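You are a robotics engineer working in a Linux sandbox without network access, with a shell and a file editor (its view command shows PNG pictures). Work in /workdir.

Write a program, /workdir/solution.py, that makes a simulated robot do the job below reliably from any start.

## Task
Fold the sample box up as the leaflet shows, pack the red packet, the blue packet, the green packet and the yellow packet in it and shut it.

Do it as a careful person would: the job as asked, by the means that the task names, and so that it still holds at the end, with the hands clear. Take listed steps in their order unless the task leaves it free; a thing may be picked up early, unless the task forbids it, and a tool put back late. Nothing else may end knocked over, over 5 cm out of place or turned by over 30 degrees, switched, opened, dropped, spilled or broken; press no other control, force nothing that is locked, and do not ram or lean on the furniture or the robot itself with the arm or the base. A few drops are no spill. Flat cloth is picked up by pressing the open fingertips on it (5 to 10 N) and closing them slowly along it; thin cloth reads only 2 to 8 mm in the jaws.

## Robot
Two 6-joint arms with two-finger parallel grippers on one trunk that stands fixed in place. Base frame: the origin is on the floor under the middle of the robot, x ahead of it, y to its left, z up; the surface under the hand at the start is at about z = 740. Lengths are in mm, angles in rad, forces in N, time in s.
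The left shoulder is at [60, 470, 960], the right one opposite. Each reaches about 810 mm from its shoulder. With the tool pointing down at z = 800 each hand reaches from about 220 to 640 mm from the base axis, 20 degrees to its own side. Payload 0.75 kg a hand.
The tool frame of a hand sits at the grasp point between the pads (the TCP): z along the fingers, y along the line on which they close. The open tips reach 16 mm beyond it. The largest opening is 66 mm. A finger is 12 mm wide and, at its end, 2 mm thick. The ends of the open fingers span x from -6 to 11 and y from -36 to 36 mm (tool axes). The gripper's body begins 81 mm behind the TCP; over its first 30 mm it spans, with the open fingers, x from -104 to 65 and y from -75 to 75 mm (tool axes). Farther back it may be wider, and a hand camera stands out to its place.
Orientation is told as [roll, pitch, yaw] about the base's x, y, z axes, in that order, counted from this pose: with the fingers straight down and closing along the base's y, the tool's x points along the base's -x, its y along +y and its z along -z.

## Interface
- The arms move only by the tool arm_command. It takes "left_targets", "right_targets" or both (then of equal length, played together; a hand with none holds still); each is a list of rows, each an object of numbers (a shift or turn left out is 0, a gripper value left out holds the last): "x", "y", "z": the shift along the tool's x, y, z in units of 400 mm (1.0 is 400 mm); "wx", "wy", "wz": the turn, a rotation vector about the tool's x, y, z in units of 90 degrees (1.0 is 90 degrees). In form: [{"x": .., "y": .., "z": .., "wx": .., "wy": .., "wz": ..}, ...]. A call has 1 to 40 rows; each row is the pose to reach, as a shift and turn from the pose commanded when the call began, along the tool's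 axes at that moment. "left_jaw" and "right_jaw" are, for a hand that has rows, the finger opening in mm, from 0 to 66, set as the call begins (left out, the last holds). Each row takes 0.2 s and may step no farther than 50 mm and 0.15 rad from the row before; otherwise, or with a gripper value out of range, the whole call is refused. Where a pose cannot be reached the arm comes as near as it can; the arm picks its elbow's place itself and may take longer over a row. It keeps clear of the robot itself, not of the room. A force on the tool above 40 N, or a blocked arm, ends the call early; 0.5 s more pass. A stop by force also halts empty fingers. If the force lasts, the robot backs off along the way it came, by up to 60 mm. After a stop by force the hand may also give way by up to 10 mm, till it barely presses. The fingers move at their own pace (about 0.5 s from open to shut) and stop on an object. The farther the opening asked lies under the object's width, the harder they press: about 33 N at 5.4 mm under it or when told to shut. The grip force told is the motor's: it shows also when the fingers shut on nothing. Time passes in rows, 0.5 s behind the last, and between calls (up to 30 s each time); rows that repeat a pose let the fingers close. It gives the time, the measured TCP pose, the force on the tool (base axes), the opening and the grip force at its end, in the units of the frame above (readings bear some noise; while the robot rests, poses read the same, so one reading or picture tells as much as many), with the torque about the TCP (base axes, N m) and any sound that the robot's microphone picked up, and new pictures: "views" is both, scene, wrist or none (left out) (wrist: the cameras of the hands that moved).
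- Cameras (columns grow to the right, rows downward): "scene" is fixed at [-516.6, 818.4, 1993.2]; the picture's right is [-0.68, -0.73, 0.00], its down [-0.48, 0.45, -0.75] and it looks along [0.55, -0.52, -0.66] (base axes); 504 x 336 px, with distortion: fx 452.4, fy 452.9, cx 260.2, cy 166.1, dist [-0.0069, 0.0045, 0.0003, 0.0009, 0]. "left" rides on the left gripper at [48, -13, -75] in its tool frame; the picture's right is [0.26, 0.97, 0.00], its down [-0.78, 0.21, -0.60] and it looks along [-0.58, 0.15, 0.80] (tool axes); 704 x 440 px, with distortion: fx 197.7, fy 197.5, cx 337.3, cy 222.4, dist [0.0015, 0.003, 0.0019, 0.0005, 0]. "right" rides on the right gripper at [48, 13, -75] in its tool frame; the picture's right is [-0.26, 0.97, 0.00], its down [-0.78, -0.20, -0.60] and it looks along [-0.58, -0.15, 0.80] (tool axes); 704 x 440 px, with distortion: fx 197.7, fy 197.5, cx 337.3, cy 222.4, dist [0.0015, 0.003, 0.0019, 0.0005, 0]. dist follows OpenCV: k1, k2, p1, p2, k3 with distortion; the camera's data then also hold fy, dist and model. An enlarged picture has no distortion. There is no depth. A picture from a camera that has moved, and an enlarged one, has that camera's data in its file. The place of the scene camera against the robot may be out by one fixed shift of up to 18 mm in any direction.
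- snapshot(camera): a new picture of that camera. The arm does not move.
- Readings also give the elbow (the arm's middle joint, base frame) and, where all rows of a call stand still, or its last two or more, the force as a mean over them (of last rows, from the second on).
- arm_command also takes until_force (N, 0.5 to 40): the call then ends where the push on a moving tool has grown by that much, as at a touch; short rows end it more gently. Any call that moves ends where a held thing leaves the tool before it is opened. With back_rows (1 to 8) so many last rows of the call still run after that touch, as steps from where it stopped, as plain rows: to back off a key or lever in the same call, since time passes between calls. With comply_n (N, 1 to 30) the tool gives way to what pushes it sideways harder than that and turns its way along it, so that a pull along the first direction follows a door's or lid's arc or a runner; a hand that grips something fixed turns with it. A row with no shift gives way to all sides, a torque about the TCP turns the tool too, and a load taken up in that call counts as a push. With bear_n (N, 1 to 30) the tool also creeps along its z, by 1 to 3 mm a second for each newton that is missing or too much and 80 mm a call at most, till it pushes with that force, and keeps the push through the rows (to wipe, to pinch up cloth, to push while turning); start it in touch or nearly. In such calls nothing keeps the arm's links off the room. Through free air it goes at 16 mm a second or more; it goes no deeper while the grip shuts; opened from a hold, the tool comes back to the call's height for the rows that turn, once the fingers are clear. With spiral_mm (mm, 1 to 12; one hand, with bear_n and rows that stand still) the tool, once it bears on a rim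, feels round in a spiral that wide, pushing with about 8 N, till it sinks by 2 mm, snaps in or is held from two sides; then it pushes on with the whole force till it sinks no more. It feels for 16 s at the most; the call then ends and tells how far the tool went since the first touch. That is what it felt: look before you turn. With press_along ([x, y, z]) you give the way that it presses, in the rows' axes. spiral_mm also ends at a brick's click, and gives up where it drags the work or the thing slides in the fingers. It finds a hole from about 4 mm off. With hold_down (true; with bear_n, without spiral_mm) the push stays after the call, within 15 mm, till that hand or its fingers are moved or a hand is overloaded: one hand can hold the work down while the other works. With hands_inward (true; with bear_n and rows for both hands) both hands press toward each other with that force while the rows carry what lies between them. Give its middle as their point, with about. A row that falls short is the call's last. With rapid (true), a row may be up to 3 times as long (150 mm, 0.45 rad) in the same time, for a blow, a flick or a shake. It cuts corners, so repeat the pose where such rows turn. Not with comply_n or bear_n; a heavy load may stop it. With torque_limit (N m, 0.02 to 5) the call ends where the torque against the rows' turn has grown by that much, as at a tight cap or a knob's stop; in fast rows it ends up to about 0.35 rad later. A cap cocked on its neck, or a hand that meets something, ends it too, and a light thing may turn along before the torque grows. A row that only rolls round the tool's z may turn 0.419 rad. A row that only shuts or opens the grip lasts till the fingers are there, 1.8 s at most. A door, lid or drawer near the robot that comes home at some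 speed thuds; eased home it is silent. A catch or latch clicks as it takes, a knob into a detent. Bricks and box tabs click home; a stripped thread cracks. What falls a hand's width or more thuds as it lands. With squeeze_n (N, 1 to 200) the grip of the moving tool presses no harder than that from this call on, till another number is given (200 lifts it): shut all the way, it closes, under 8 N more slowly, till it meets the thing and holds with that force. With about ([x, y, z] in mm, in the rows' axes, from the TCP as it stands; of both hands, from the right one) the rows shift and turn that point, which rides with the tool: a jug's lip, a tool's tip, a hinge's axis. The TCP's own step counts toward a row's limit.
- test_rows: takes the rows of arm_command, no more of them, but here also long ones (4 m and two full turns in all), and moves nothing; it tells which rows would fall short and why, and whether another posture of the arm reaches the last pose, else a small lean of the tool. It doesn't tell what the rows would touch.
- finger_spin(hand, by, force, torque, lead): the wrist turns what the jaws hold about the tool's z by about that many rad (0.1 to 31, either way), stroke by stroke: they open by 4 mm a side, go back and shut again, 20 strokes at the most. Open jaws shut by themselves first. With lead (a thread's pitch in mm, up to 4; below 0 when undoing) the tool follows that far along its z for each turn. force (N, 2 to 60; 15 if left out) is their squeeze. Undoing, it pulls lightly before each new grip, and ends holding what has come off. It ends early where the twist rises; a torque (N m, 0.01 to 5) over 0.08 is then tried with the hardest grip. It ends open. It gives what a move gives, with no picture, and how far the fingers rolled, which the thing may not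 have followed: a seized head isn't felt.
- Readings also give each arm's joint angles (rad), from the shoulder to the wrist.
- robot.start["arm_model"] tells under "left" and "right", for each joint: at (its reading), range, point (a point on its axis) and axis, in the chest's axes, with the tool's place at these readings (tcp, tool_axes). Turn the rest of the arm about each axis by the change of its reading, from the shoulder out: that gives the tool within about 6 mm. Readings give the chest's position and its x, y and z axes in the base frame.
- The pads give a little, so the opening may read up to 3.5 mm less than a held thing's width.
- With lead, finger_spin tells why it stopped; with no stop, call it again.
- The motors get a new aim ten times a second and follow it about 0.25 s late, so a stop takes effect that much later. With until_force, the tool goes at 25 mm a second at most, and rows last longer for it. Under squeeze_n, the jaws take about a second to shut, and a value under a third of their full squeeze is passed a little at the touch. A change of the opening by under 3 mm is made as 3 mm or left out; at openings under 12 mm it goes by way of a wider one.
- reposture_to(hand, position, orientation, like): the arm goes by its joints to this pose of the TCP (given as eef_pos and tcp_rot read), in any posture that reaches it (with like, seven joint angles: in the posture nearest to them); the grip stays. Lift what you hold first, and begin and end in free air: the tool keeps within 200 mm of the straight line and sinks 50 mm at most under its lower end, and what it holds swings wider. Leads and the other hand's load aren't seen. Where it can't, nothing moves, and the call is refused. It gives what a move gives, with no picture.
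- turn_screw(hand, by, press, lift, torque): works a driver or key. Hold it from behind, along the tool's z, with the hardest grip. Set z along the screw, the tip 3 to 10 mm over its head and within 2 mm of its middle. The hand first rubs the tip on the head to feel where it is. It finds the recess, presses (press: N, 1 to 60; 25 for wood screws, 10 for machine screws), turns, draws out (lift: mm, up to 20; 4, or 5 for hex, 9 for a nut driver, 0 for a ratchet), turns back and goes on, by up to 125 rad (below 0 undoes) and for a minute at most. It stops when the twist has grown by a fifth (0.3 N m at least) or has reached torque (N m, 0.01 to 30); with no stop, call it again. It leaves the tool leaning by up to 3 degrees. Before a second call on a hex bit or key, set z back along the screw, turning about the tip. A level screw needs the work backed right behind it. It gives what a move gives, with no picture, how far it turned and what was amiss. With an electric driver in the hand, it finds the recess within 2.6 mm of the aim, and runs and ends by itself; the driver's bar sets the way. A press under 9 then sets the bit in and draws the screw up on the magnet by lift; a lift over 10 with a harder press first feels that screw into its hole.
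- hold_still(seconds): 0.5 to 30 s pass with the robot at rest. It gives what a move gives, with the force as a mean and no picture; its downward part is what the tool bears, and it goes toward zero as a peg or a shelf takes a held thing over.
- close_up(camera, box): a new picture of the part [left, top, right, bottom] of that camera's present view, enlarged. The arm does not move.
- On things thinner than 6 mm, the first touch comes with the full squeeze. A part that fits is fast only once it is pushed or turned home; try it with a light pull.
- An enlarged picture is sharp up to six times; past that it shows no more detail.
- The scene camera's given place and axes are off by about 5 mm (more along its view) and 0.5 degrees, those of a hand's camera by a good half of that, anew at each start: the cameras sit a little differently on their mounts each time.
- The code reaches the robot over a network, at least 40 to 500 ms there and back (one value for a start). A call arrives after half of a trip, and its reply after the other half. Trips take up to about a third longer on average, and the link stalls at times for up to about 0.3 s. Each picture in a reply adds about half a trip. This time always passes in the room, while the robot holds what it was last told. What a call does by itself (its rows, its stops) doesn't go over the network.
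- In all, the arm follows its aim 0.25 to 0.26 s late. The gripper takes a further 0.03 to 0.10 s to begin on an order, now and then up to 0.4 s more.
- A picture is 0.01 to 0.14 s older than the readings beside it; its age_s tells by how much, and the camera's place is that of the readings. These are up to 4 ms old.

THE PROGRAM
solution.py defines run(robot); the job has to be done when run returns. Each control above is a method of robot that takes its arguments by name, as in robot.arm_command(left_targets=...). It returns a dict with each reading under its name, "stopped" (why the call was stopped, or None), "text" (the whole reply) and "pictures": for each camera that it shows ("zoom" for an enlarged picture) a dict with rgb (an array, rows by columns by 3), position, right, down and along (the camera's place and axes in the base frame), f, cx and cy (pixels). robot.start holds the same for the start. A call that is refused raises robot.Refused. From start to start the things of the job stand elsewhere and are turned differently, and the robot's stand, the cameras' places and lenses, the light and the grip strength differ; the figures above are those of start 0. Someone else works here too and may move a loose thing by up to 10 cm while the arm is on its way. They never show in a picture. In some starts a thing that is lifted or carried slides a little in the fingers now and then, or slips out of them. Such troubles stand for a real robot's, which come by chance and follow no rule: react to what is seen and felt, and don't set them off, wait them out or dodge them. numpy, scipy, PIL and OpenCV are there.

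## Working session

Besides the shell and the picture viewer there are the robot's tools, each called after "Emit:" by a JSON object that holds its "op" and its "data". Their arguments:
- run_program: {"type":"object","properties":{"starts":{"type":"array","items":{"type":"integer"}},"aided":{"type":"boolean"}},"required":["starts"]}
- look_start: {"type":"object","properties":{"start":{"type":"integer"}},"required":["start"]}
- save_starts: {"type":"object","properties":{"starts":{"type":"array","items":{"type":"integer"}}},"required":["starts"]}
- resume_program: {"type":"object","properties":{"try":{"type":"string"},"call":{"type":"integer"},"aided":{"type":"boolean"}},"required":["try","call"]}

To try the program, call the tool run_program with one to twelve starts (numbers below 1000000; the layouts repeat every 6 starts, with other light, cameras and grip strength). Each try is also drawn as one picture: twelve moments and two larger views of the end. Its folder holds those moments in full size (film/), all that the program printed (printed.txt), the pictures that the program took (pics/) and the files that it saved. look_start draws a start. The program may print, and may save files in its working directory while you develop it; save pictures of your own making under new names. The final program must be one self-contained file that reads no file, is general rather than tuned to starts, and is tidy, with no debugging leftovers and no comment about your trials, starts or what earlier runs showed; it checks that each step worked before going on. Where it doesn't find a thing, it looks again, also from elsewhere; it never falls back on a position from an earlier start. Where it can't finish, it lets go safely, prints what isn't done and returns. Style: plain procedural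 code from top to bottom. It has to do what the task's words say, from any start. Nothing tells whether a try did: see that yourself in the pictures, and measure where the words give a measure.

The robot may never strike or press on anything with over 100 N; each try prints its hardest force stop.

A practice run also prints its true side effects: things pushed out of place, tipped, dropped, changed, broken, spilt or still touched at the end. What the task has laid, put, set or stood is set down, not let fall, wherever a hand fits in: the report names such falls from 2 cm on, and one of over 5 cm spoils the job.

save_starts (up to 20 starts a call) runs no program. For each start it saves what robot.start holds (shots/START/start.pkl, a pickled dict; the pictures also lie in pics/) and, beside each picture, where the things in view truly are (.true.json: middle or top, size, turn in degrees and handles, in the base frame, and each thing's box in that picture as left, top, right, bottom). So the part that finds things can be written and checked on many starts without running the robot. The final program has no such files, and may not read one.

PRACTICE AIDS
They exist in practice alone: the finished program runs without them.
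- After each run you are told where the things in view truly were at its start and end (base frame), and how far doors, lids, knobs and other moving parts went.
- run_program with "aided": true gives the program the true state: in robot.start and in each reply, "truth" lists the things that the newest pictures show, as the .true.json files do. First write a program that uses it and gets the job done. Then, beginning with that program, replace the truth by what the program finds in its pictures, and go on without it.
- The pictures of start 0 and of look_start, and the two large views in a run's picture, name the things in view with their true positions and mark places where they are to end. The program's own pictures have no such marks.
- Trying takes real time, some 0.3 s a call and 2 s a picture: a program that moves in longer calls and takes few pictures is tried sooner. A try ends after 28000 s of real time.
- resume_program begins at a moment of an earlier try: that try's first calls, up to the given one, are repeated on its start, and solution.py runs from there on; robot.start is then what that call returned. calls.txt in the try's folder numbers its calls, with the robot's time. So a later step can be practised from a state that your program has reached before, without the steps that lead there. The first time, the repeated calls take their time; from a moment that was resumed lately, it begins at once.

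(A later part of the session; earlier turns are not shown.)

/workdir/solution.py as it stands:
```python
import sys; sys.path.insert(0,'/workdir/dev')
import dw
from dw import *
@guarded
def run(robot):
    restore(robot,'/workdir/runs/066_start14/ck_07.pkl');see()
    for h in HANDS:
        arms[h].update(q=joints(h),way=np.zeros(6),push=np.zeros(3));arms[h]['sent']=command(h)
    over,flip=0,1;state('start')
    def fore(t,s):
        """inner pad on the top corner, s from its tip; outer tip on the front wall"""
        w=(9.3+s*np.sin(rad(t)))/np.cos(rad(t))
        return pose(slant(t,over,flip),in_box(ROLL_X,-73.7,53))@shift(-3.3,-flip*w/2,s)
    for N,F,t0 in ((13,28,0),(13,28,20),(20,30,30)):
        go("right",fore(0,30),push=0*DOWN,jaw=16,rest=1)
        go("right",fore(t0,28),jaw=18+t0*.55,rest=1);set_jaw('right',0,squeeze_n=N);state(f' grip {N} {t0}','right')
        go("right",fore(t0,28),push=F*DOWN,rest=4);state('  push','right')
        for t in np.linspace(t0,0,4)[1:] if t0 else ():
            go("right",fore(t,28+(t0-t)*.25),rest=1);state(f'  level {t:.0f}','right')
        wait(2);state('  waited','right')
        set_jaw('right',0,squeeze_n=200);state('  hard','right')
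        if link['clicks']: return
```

```bash
cd /workdir && ls dev && wc -l dev/s*.py && cat dev/build.py dev/dw.py dev/ed.py dev/o.sh
```

```text
__pycache__
ak.py
an1.py
an2.py
an3.py
an4.py
an5.py
an6.py
build.py
ctl.py
dw.py
e1.py
e2.py
e3.py
ed.py
final.py
fits.pkl
kin.py
kv.py
lib0.py
m.png
m2.png
mont.py
montage.py
o.sh
off.py
ops.py
p1.py
p2.py
p3.py
rect.npy
rect.py
s1.py
s2.py
s3.py
s4.py
s5.py
t1.py
top.py
top6.py
vis.py
w.py
  360 dev/s1.py
  467 dev/s2.py
  282 dev/s3.py
  242 dev/s4.py
  263 dev/s5.py
 1614 total
"""python3 dev/build.py final|dev"""
import sys,re,glob,os
src=''.join(open(f).read() for f in sorted(glob.glob('/workdir/dev/s[0-9].py')))
out=''.join(l for l in src.splitlines(True) if not l.rstrip().endswith('#dev'))
open('/workdir/dev/final.py','w').write(out);compile(out,'final','exec')
if sys.argv[1]=='final': open('/workdir/solution.py','w').write(out)
else:
    # a frozen copy with the logging in, so that edits do not reach starts that begin later
    w=open('/workdir/dev/dw.py').read();a=w.index('for _f in');b=w.index("D={'truth'")
    tail='''
job=run
@guarded
def run(robot):
    if robot.start['t']<1: return job(Count(robot))
    resume(robot,%s);s=start_arms;r=link['reply'];globals()['start_arms']=lambda:link.update(reply=r);job(link['robot'])
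'''%(','.join(map(repr,sys.argv[2:])) or "'*/ck_[0-9][0-9]'")
    open('/workdir/solution.py','w').write(w[:a]+src+'\n'+w[b:]+tail)
print(len(out.splitlines()),'lines')
"""development wrapper: the final-style code plus logging against the truth"""
import glob,os,pickle,builtins,time,traceback
import numpy as np
np.set_printoptions(precision=1,suppress=True,linewidth=220)
for _f in sorted(glob.glob('/workdir/dev/s[0-9].py')):
    exec(compile(open(_f).read(),_f,'exec'),globals())
D={'truth':{},'calls':0,'shown':{},'n':0,'t0':time.time()}
TN={'near side':'left side','far side':'right side','near front ear':'left front ear','far front ear':'right front ear','near back ear':'left back ear','far back ear':'right back ear','front':'front wall','top':'wall top','inner':'inner wall','back':'back wall','lid':'lid','tuck':'lid flap','near wing':'left lid wing','far wing':'right lid wing'}
SN={n:(''.join(w[0] for w in n.split()) if ' ' in n else n) for n in TN}
def log(*a): builtins.print(*a,file=open('out.txt','a')) if 'runs' in os.getcwd() else builtins.print(*a)
def note(r):
    for t in r.get('truth',[]) or []: D['truth'][t['name']]=dict(t,call=D['calls'])
    return r
class Count:
    def __init__(s,r): s.r=r;s.start=note(r.start);s.Refused=r.Refused
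    def __getattr__(s,k):
        def f(**kw):
            D['calls']+=1;return note(getattr(s.r,k)(**kw))
        return f
def tang(): return {k:D['truth']['sample box '+v]['now'] for k,v in TN.items() if 'sample box '+v in D['truth']}
def tplace():
    b=D['truth']['sample box'];return np.array([*b['centre'][:2],rad(b['yaw'])])
def see(): box['place']=tplace()+D.get('off',0);box['angle'].update(tang())
def _f(v,n=0): return ','.join(f'{x:.{n}f}' for x in v)
def _box():
    if 'sample box' not in D['truth']: return ''
    b=D['truth']['sample box'];now=tang();ch={k:v for k,v in now.items() if abs(v-D['shown'].get(k,0))>0.7};D['shown'].update(ch)
    return ' '.join(f'{SN[k]}={v:.0f}' for k,v in ch.items())+' box '+_f([*b['centre'][:2],b['yaw']])+(f" z{b['centre'][2]:.0f} tilt{b['tilt']}" if b['tilt'] or b['centre'][2]>742 else '')
def state(tag,*hs):
    L=link['reply'];B=box_frame()[:3,:3].T
    log(tag,_box(),*[f"{g[0]}: e {_f(B@diff(tip(g),aim(g))[:3])} F {_f(B@L[g+'_force'])} w{L[g+'_width']:.0f}/{L[g+'_grip_force']:.0f}" for g in hs or HANDS],f"t{L['t']:.0f}",*[l for l in L['text'].split('\n') if 'heard' in l])
def compare(tag,*more):
    if 'off' in D and 'sample box' in D['truth']: return compare2(tag,*more)
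    if 'sample box' in D['truth'] and tag=='look': D['off']=box['place']-tplace();log('offset',D['off']*[1,1,57.3])
    compare2(tag,*more)
def compare2(tag,*more):
    if 'sample box' not in D['truth']: return log(tag,_f(box['place']*[1,1,57.3]),*[np.round(m,2) for m in more],' '.join(f'{SN[k]}={v:.0f}' for k,v in box['angle'].items() if abs(v)>2),f"c{D['calls']}")
    e={k:box['angle'].get(k,0)-v for k,v in tang().items()}
    log(tag,'err',_f((box['place']-tplace()-D.get('off',0))*[1,1,57.3],1),' '.join(f'{SN[k]}{v:+.0f}' for k,v in e.items() if abs(v)>1.5),'|',*[np.round(m,2) for m in more],'|',_box(),f"c{D['calls']} t{link['reply']['t']:.0f} r{time.time()-D['t0']:.0f} cpu{time.process_time():.0f}")
def keep(views,tag):
    pickle.dump(dict(views=[(v['picture'],v['camera']) for v in views],tag=tag,box={'place':box['place'].copy(),'angle':dict(box['angle'])},truth=D['truth'],packets=packets,hands={h:(tip(h),width(h)) for h in HANDS}),open(f"k{D['calls']:04d}.pkl",'wb'))
def checkpoint(name):
    pickle.dump((arms,box,packets,{k:v for k,v in D.items() if k!='t0'},link['reply']),open(f'ck_{name}.pkl','wb'));log('checkpoint',name,'call',D['calls'],f"t{link['reply']['t']:.0f}")
def begin(robot):
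    link['robot']=Count(robot);link['reply']=robot.start;start_arms()
def restore(robot,path):
    a,b,p,d,r=pickle.load(open(path,'rb'));arms.update(a);box.update(b);packets.update(p);D.update(d);D['n']=0
    link['robot']=Count(robot);link['reply']=robot.start if 'left_eef_pos' in robot.start else r
def shot(name,at=(0,0,20),half=170,cam='scene'):
    from PIL import Image
    v=D.get('scene') if cam=='scene' else None
    if v is None:
        v=take_view(cam);v={'picture':{k:x for k,x in v['picture'].items() if k!='rgb'},'camera':v['camera'],'shape':v['tone'].shape}
        if cam=='scene': D['scene']=v
    (u,w),Y=project(v,in_box(*at));s=half*v['picture']['f']/Y[2];H,W=v['shape']
    z=call('close_up',camera=cam,box=[int(b) for b in(max(0,u-1.5*s),max(0,w-s),min(W,u+1.5*s),min(H,w+s))])['pictures']['zoom']
    D['n']+=1;im=z['rgb'].astype(float);im=np.clip(im*110/np.median(im),0,255).astype(np.uint8)
    cv2.putText(im,str(name),(5,20),0,0.6,(255,255,0),2);Image.fromarray(im).save(f"v{D['n']:03d}.png")
def guarded(f):
    def run(robot):
        try: f(robot)
        except Exception: log(traceback.format_exc()[-900:])
    return run
def show_packet(c,tag):
    p=packets[c];t=D['truth'].get(c+' packet');yaw=np.degrees(np.arctan2(p['pose'][1,0],p['pose'][0,0]))
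    s=f"  {tag} {c} at {_f([*p['pose'][:2,3],yaw])} match {p['match']:.2f}"
    if t: s+=f" err {_f([*(p['pose'][:2,3]-t['centre'][:2]-np.array(D.get('off',np.zeros(3)))[:2]),(yaw-t['yaw']+90)%180-90],1)} z{t['centre'][2]:.0f} age{D['calls']-t['call']}"
    log(s,f"c{D['calls']}")
def resume(robot,*paths):
    ts={p:pickle.load(open(p,'rb'))[4]['t'] for p in [f for q in paths for f in glob.glob('/workdir/runs/'+q+'.pkl')]}
    p=min(ts,key=lambda p:abs(ts[p]-robot.start['t']));log('resume',p,round(ts[p]-robot.start['t'],1));restore(robot,p)
def P(x,y,a): return np.array([x,y,rad(a)])
"""python3 dev/ed.py file  < 'old\n=====\nnew' blocks separated by a line '#####'"""
import sys,re
def rep(path,old,new):
    s=open(path).read();assert s.count(old)==1,(s.count(old),old[:80]);open(path,'w').write(s.replace(old,new))
def setdef(path,code):
    """replaces top-level functions by name"""
    s=open(path).read()
    for block in re.split(r'\n\n\n(?=def )',code.strip('\n')):
        name=re.match(r'def (\w+)',block).group(1)
        m=re.search(rf'^def {name}\(.*?(?=^\S|\Z)',s,re.S|re.M)
        m=re.search(rf'^def {name}\(.*?\n(?=\n\n\S|\n# ---|\Z)',s,re.S|re.M)
        assert m,name
        s=s[:m.start()]+block+'\n'+s[m.end():]
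    open(path,'w').write(s)
# usage: o.sh [width] [run-prefix] [grep]
if [ -n "$2" ]; then ds=$(ls -d /workdir/runs/$2*); else ds=$(ls -d /workdir/runs/* | tail -1); fi
for d in $ds; do echo "== $(basename $d)"; grep -E -- "${3:-.}" $d/out.txt | cut -c1-${1:-170}; done
```

```bash
cd /workdir && cat dev/s1.py
```

```text
"""Folds the sample box, packs the four packets in it and shuts it.

Lengths are in mm. A pose is a 4x4 matrix; a hand's pose is that of the point between its fingertips.
The box frame sits in the middle of the floor panel, with y towards the lid and x across.
"""
import itertools

import cv2
import numpy as np
from scipy.spatial.transform import Rotation

rad, inv, norm = np.radians, np.linalg.inv, np.linalg.norm
HANDS = ("left", "right")
COLOURS = ("red", "blue", "green", "yellow")
TABLE = 740.0
DOWN = np.array([0, 0, -1.0])

link = {"clicks": 0}                # the robot, its last reply and the clicks that it has heard
arms = {h: {} for h in HANDS}       # calibration and present command of each arm
box = {"place": None, "angle": {}}  # x, y and yaw of the box; the angle of each crease in degrees
packets = {}                        # pose of each packet, and how well it matched its picture


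# ---------------------------------------------------------------- geometry

def rx(a):
    c, s = np.cos(a), np.sin(a)
    return np.array([[1, 0, 0], [0, c, -s], [0, s, c]])


def ry(a):
    c, s = np.cos(a), np.sin(a)
    return np.array([[c, 0, s], [0, 1, 0], [-s, 0, c]])


def rz(a):
    c, s = np.cos(a), np.sin(a)
    return np.array([[c, -s, 0], [s, c, 0], [0, 0, 1]])


def pose(axes, position=(0, 0, 0)):
    m = np.eye(4)
    m[:3, :3], m[:3, 3] = axes, position
    return m


def shift(x=0, y=0, z=0):
    return pose(np.eye(3), (x, y, z))


def moved(m, points):
    return np.asarray(points, float) @ m[:3, :3].T + m[:3, 3]


def twist(v, about=np.zeros(3)):
    """The motion that turns by the rotation vector v[3:] about a point and shifts by v[:3]."""
    r = Rotation.from_rotvec(v[3:6]).as_matrix()
    return pose(r, v[:3] + about - r @ about)


def turn(axis, degrees, about):
    return twist(np.r_[0, 0, 0, axis * rad(degrees)], about)


def diff(a, b):
    return np.r_[a[:3, 3] - b[:3, 3], Rotation.from_matrix(a[:3, :3] @ b[:3, :3].T).as_rotvec()]


def blend(a, b, part):
    return twist(diff(b, a) * part, a[:3, 3]) @ a


def tool(position, pointing, closing):
    z = np.array(pointing, float) / norm(pointing)
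    y = np.array(closing, float) - z * np.dot(closing, z)
    y /= norm(y)
    return pose(np.column_stack([np.cross(y, z), y, z]), position)


def between(a, b, degrees):
    return a * np.cos(rad(degrees)) + b * np.sin(rad(degrees))


# ---------------------------------------------------------------- the arms

SHOULDER = {"left": np.array([60, 470, 960.0]), "right": np.array([60, -470, 960.0])}
MIRROR = {"left": -1, "right": 1}
UPPER_ARM, FOREARM, WRIST_TO_TCP, TCP_TO_TIP = np.array([59.6, 0, 300.0]), 300.0, 199.75, 16.0
LOWEST = np.array([-3.054, -1.815, 0.035, -3.054, -1.8326, -3.054])
HIGHEST = np.array([3.054, 1.2217, 3.107, 3.054, 2.199, 3.054])
STIFFNESS = np.array([55, 280, 240, 80, 120, 30.0])  # N m per rad
UPRIGHT = np.diag([-1.0, 1, -1])
BENCH = np.array([430, 0, TABLE])
# Expected size of the errors in six joint readings, the camera's mount and the arm's mount.
CALIBRATION_SPREAD = np.r_[.025, .012, .012, .06, .04, .06, 2.5, 2.5, 2.5, .004, .004, .004,
                           15, 15, 4, .006, .006, .04]


def linkage(h, q):
    """The TCP pose, the joint axes and a point on each axis."""
    s = MIRROR[h]
    r1 = rz(s * q[0])
    r2 = r1 @ ry(q[1])
    r3 = r2 @ ry(q[2])
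    r4 = r3 @ rz(s * q[3])
    r5 = r4 @ ry(q[4])
    elbow = SHOULDER[h] + r2 @ UPPER_ARM
    wrist = elbow + r3[:, 2] * FOREARM
    axes = np.array([s * r1[:, 2], r1[:, 1], r2[:, 1], s * r3[:, 2], r4[:, 1], s * r5[:, 2]])
    points = np.array([SHOULDER[h], SHOULDER[h], elbow, wrist, wrist, wrist])
    return pose(r5 @ rz(s * q[5]), wrist + r5[:, 2] * WRIST_TO_TCP), axes, points


def forward(h, q):
    return linkage(h, q)[0]


def jacobian(h, q):
    tcp, axes, points = linkage(h, q)
    return np.vstack([np.cross(axes, tcp[:3, 3] - points).T, axes.T])


def inverse(h, tcp):
    s, upper = MIRROR[h], norm(UPPER_ARM)
    x, y, z = tcp[:3, 3] - WRIST_TO_TCP * tcp[:3, 2] - SHOULDER[h]
    c = (x * x + y * y + z * z - upper ** 2 - FOREARM ** 2) / (2 * upper * FOREARM)
    if c > 1:
        return None
    waist, bend, crank = np.arctan2(y, x), np.arccos(c), np.arctan2(UPPER_ARM[0], UPPER_ARM[2])
    lift = np.arctan2(np.hypot(x, y), z) - np.arctan2(FOREARM * np.sin(bend), upper + FOREARM * c)
    w = (rz(waist) @ ry(lift + bend)).T @ tcp[:3, :3]
    return np.array([s * waist, lift - crank, bend + crank, s * np.arctan2(w[1, 2], w[0, 2]),
                     np.arccos(np.clip(w[2, 2], -1, 1)), s * np.arctan2(w[2, 1], -w[2, 0])])


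def gravity(h, q):
    """The torque of the arm's own weight at each joint."""
    tcp, axes, points = linkage(h, q)
    masses = ((0.6 * points[2] + 0.4 * points[1], 0.8, 2), (0.5 * (points[2] + points[3]), 0.75, 3),
              (points[3] + tcp[:3, 2] * 90, 0.8, 6))
    return sum((np.cross(centre - points, DOWN * 9.81e-3 * kg) * axes).sum(1) * (np.arange(6) < carriers)
               for centre, kg, carriers in masses)


def call(name, **arguments):
    reply = getattr(link["robot"], name)(**arguments)
    if "left_eef_pos" in reply:
        link["reply"] = reply
        link["clicks"] += sum(line.count("click") for line in reply["text"].split("\n") if line.startswith("heard"))
    return reply


def width(h):
    return link["reply"][h + "_width"]


def reading(h):
    reply = link["reply"]
    return pose(Rotation.from_euler("xyz", reply[h + "_tcp_rot"]).as_matrix() @ UPRIGHT, reply[h + "_eef_pos"])


def joints(h):
    """The joint readings, refined by the finer reading of the TCP."""
    q = np.array(link["reply"][h + "_joint angles"])[[0, 1, 3, 4, 5, 6]]
    weight = np.repeat([1 / 0.1, 1 / 0.0004], 3)
    j = jacobian(h, q) * weight[:, None]
    return q + np.linalg.solve(j.T @ j + np.eye(6) / 0.0007 ** 2, j.T @ (diff(reading(h), forward(h, q)) * weight))


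def true_tcp(h, q, errors):
    return twist(errors[12:], BENCH) @ forward(h, q + errors[:6])


def camera_pose(h, q, errors):
    return true_tcp(h, q, errors) @ arms[h]["mount"] @ twist(errors[6:12])


def tip_at(h, q):
    return true_tcp(h, q, arms[h]["errors"]) @ shift(z=TCP_TO_TIP)


def tip(h):
    return tip_at(h, joints(h))


def aim(h):
    return tip_at(h, arms[h]["q"])


def joints_for(h, target):
    """The joint readings at which the fingertips truly stand at the target."""
    arm = arms[h]
    q = inverse(h, arm["unmount"] @ target @ shift(z=-TCP_TO_TIP))
    return None if q is None else q - arm["errors"][:6]


def start_arms():
    for h, arm in arms.items():
        q = joints(h)
        # lag: friction band and sag of each joint, and the offset of the robot's own command frame
        lag = np.r_[3.5, 13, 8, 2, 2, 4.5, 0, 2.8, 3, 14, 5, 0, np.zeros(6)] / 1000
        spread = np.r_[1, 2, 2, 1, 1, 1.5, .01, .5, 1, 5, 5, .01, 3000, 3000, 4000, 4, 4, 4] / 1000
        arm.update(q=q, errors=np.zeros(18), unmount=np.eye(4), sightings=[], way=np.zeros(6), bias=np.zeros(6),
                   push=np.zeros(3), lag=lag, lag_cov=np.diag(spread ** 2),
                   mount=inv(reading(h)) @ picture_pose(link["reply"]["pictures"][h]),
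                   sent=pose(UPRIGHT, forward(h, q - lag[6:12] * gravity(h, q))[:3, 3]))


def command(h):
    """The pose to command so that the soft joints reach their aim and exert the wanted push."""
    arm = arms[h]
    q, lag = arm["q"], arm["lag"]
    tcp, axes, points = linkage(h, q)
    torque = np.cross(axes, moved(tcp, (0, 0, TCP_TO_TIP)) - points) @ arm["push"] / 1000
    lead = lag[:6] * arm["way"] - lag[6:12] * gravity(h, q) + arm["bias"] + torque / STIFFNESS
    return inv(twist(lag[12:], BENCH)) @ forward(h, q + lead)


def learn_lag(h):
    """Kalman update of the lag model from where a free move came to rest."""
    arm, q = arms[h], joints(h)
    use = np.abs(arm["way"]) > 0.99
    if q[2] < 0.5 or abs(q[4]) < 0.25 or not use.any():
        return
    lever = np.eye(6)
    lever[:3, 3:] = np.cross(np.eye(3), forward(h, q)[:3, 3] - BENCH).T
    model = np.hstack([np.diag(arm["way"]), -np.diag(gravity(h, q)), -np.linalg.solve(jacobian(h, q), lever)])[use]
    miss = (arm["q"] - q + arm["bias"])[use]
    noise = np.diag((np.array([2, 3, 5, 4, 4, 4])[use] / 1000) ** 2)
    cov = arm["lag_cov"]
    if miss @ np.linalg.solve(model @ cov @ model.T + noise, miss) > 25:
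        cov[12:, 12:] += np.diag([15, 15, 15, .02, .02, .02]) ** 2
    gain = cov @ model.T @ inv(model @ cov @ model.T + noise)
    arm["lag"] = arm["lag"] + gain @ miss
    arm["lag_cov"] = cov - gain @ model @ cov


def row(origin, target):
    step = diff(inv(origin) @ target, np.eye(4)) / np.repeat([400, np.pi / 2], 3)
    return dict(zip(("x", "y", "z", "wx", "wy", "wz"), step.tolist()))


def resume_after_stop(moving, stopped):
    """A stop or a row that fell short makes the measured pose the commanded one."""
    for h in HANDS if stopped else moving:
        arm, q = arms[h], joints(h)
        if h in moving:
            arm["q"] = q
        if stopped and arm["push"][2] > -6:
            sag = arm["lag"][6:12] * gravity(h, q)
            q = q - np.sign(sag) * np.maximum(np.abs(sag) - arm["lag"][:6], 0)
        arm["sent"] = inv(twist(arm["lag"][12:], BENCH)) @ forward(h, q)
        arm["lag_cov"][12:, 12:] += np.diag([6, 6, 6, .01, .01, .01]) ** 2
    holders = {h: [command(h)] * 2 for h in HANDS if h not in moving}
    if stopped and holders:
        send(holders)


def send(commands, **options):
    """Plays a list of commanded poses for each hand; returns why the move ended early, if it did."""
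    rows = {h: [arms[h]["sent"]] for h in commands}
    for step in zip(*commands.values()):
        ends = {h: (rows[h][-1], target) for h, target in zip(commands, step)}
        parts = 1 + max(int(max(norm(d[:3]) / 46, norm(d[3:]) / 0.14)) for d in (diff(*e) for e in ends.values()))
        for h in commands:
            rows[h] += [blend(*ends[h], (i + 1) / parts) for i in range(parts)]
    for first in range(1, len(rows[next(iter(rows))]), 40):
        batch = {h: rows[h][first:first + 40] for h in rows}
        targets = {h + "_targets": [row(arms[h]["sent"], p) for p in batch[h]] for h in batch}
        reply = call("arm_command", **targets, **options)
        for h in batch:
            arms[h]["sent"] = batch[h][-1]
        if reply["stopped"] or "short" in reply["text"]:
            log("STOP", reply["stopped"], [t for t in reply["text"].split("\n") if "short" in t])  #dev
            resume_after_stop(commands, reply["stopped"])
            return reply["stopped"] or "the arm fell short"
    return None


def go_together(paths, pushes=None, step=28, rate=0.1, rest=0, free=False, **options):
    """Moves the hands through equally long lists of poses, each with the given pushes."""
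    pushes = pushes or {}
    commands = {h: [] for h in paths}
    for i in range(len(next(iter(paths.values())))):
        origin = {h: (aim(h), arms[h]["push"]) for h in paths}
        gaps = [diff(paths[h][i], origin[h][0]) for h in paths]
        parts = max(1, *[int(np.ceil(max(norm(d[:3]) / step, norm(d[3:]) / rate) - 1e-6)) for d in gaps])
        for h, part in itertools.product(paths, np.arange(1, parts + 1) / parts):
            arm, (start, push) = arms[h], origin[h]
            q = joints_for(h, blend(start, paths[h][i], part))
            if q is None or (q < LOWEST).any() or (q > HIGHEST).any():
                for g in paths:
                    arms[g]["q"] = joints(g)
                raise RuntimeError(f"the {h} hand cannot reach there")
            change = q - arm["q"]
            arm["way"] = np.clip(arm["way"] + change / 0.002, -1, 1)
            arm["bias"] = arm["bias"] * np.exp(-np.abs(change).max() / 0.3)
            arm["q"] = q
            if h in pushes:
                arm["push"] = push + (pushes[h][i] - push) * part
            commands[h].append(command(h))
    early = send({h: c + c[-1:] * rest for h, c in commands.items()}, **options)
    if early and "held thing" in early:  # a flap that leaves the fingers does not end the move
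        h = next(iter(paths))
        here = np.argmin([norm(diff(p, aim(h)) * np.repeat([1, 100], 3)) for p in paths[h]])
        on = min(here + 1, len(paths[h]) - 1)
        go_together({g: p[on:] for g, p in paths.items()}, {g: p[on:] for g, p in pushes.items()}, step, rate, rest)
    elif early:
        raise RuntimeError(early)
    elif free:
        for h in paths:
            learn_lag(h)


def go(h, path, push=None, jaw=None, **options):
    """Moves one hand to a pose or through a list of poses."""
    path = path if isinstance(path, list) else [path]
    if jaw is not None:
        options[h + "_jaw"] = float(np.clip(jaw, 0, 66))
    go_together({h: path}, None if push is None else {h: np.broadcast_to(push, (len(path), 3))}, **options)


def set_jaw(h, opening, **options):
    send({h: [arms[h]["sent"]]}, **{h + "_jaw": float(np.clip(opening, 0, 66))}, **options)


def press(h, force):
    arm = arms[h]
    torque = jacobian(h, arm["q"])[:3].T @ force / 1000
    arm["push"], arm["way"] = force, np.where(np.abs(torque) > 0.3, np.sign(torque), arm["way"])
    send({h: [command(h)] * 2})


def wait(seconds):
    call("hold_still", seconds=seconds)


def travel(h, target, jaw=None):
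    """Goes up, across by the joints above everything on the table, and down to the target."""
    height = max(TABLE + 110, obstacles()[:, 2].max(initial=0) + 45)

    def above(p):
        for part in np.linspace(1, 0, 6):
            raised = shift(z=part * max(0, height - p[2, 3])) @ p
            q = joints_for(h, raised)
            if q is not None and q[4] > 0.1 and q[2] > 0.4:
                break
        if q is None:
            raise RuntimeError(f"the {h} hand cannot reach there")
        return raised, q

    (start, a), (_, b) = above(aim(h)), above(target)
    across = [tip_at(h, q) for q in np.linspace(a, b, int(np.abs(b - a).max() / 0.07) + 2)[1:]]
    go(h, [start] + across + [target], push=np.zeros(3), jaw=jaw, step=36, rate=0.12, free=True)


def lift_off(h, height=60):
    go(h, aim(h), push=np.zeros(3))
    go(h, shift(z=height) @ aim(h), free=True)
```

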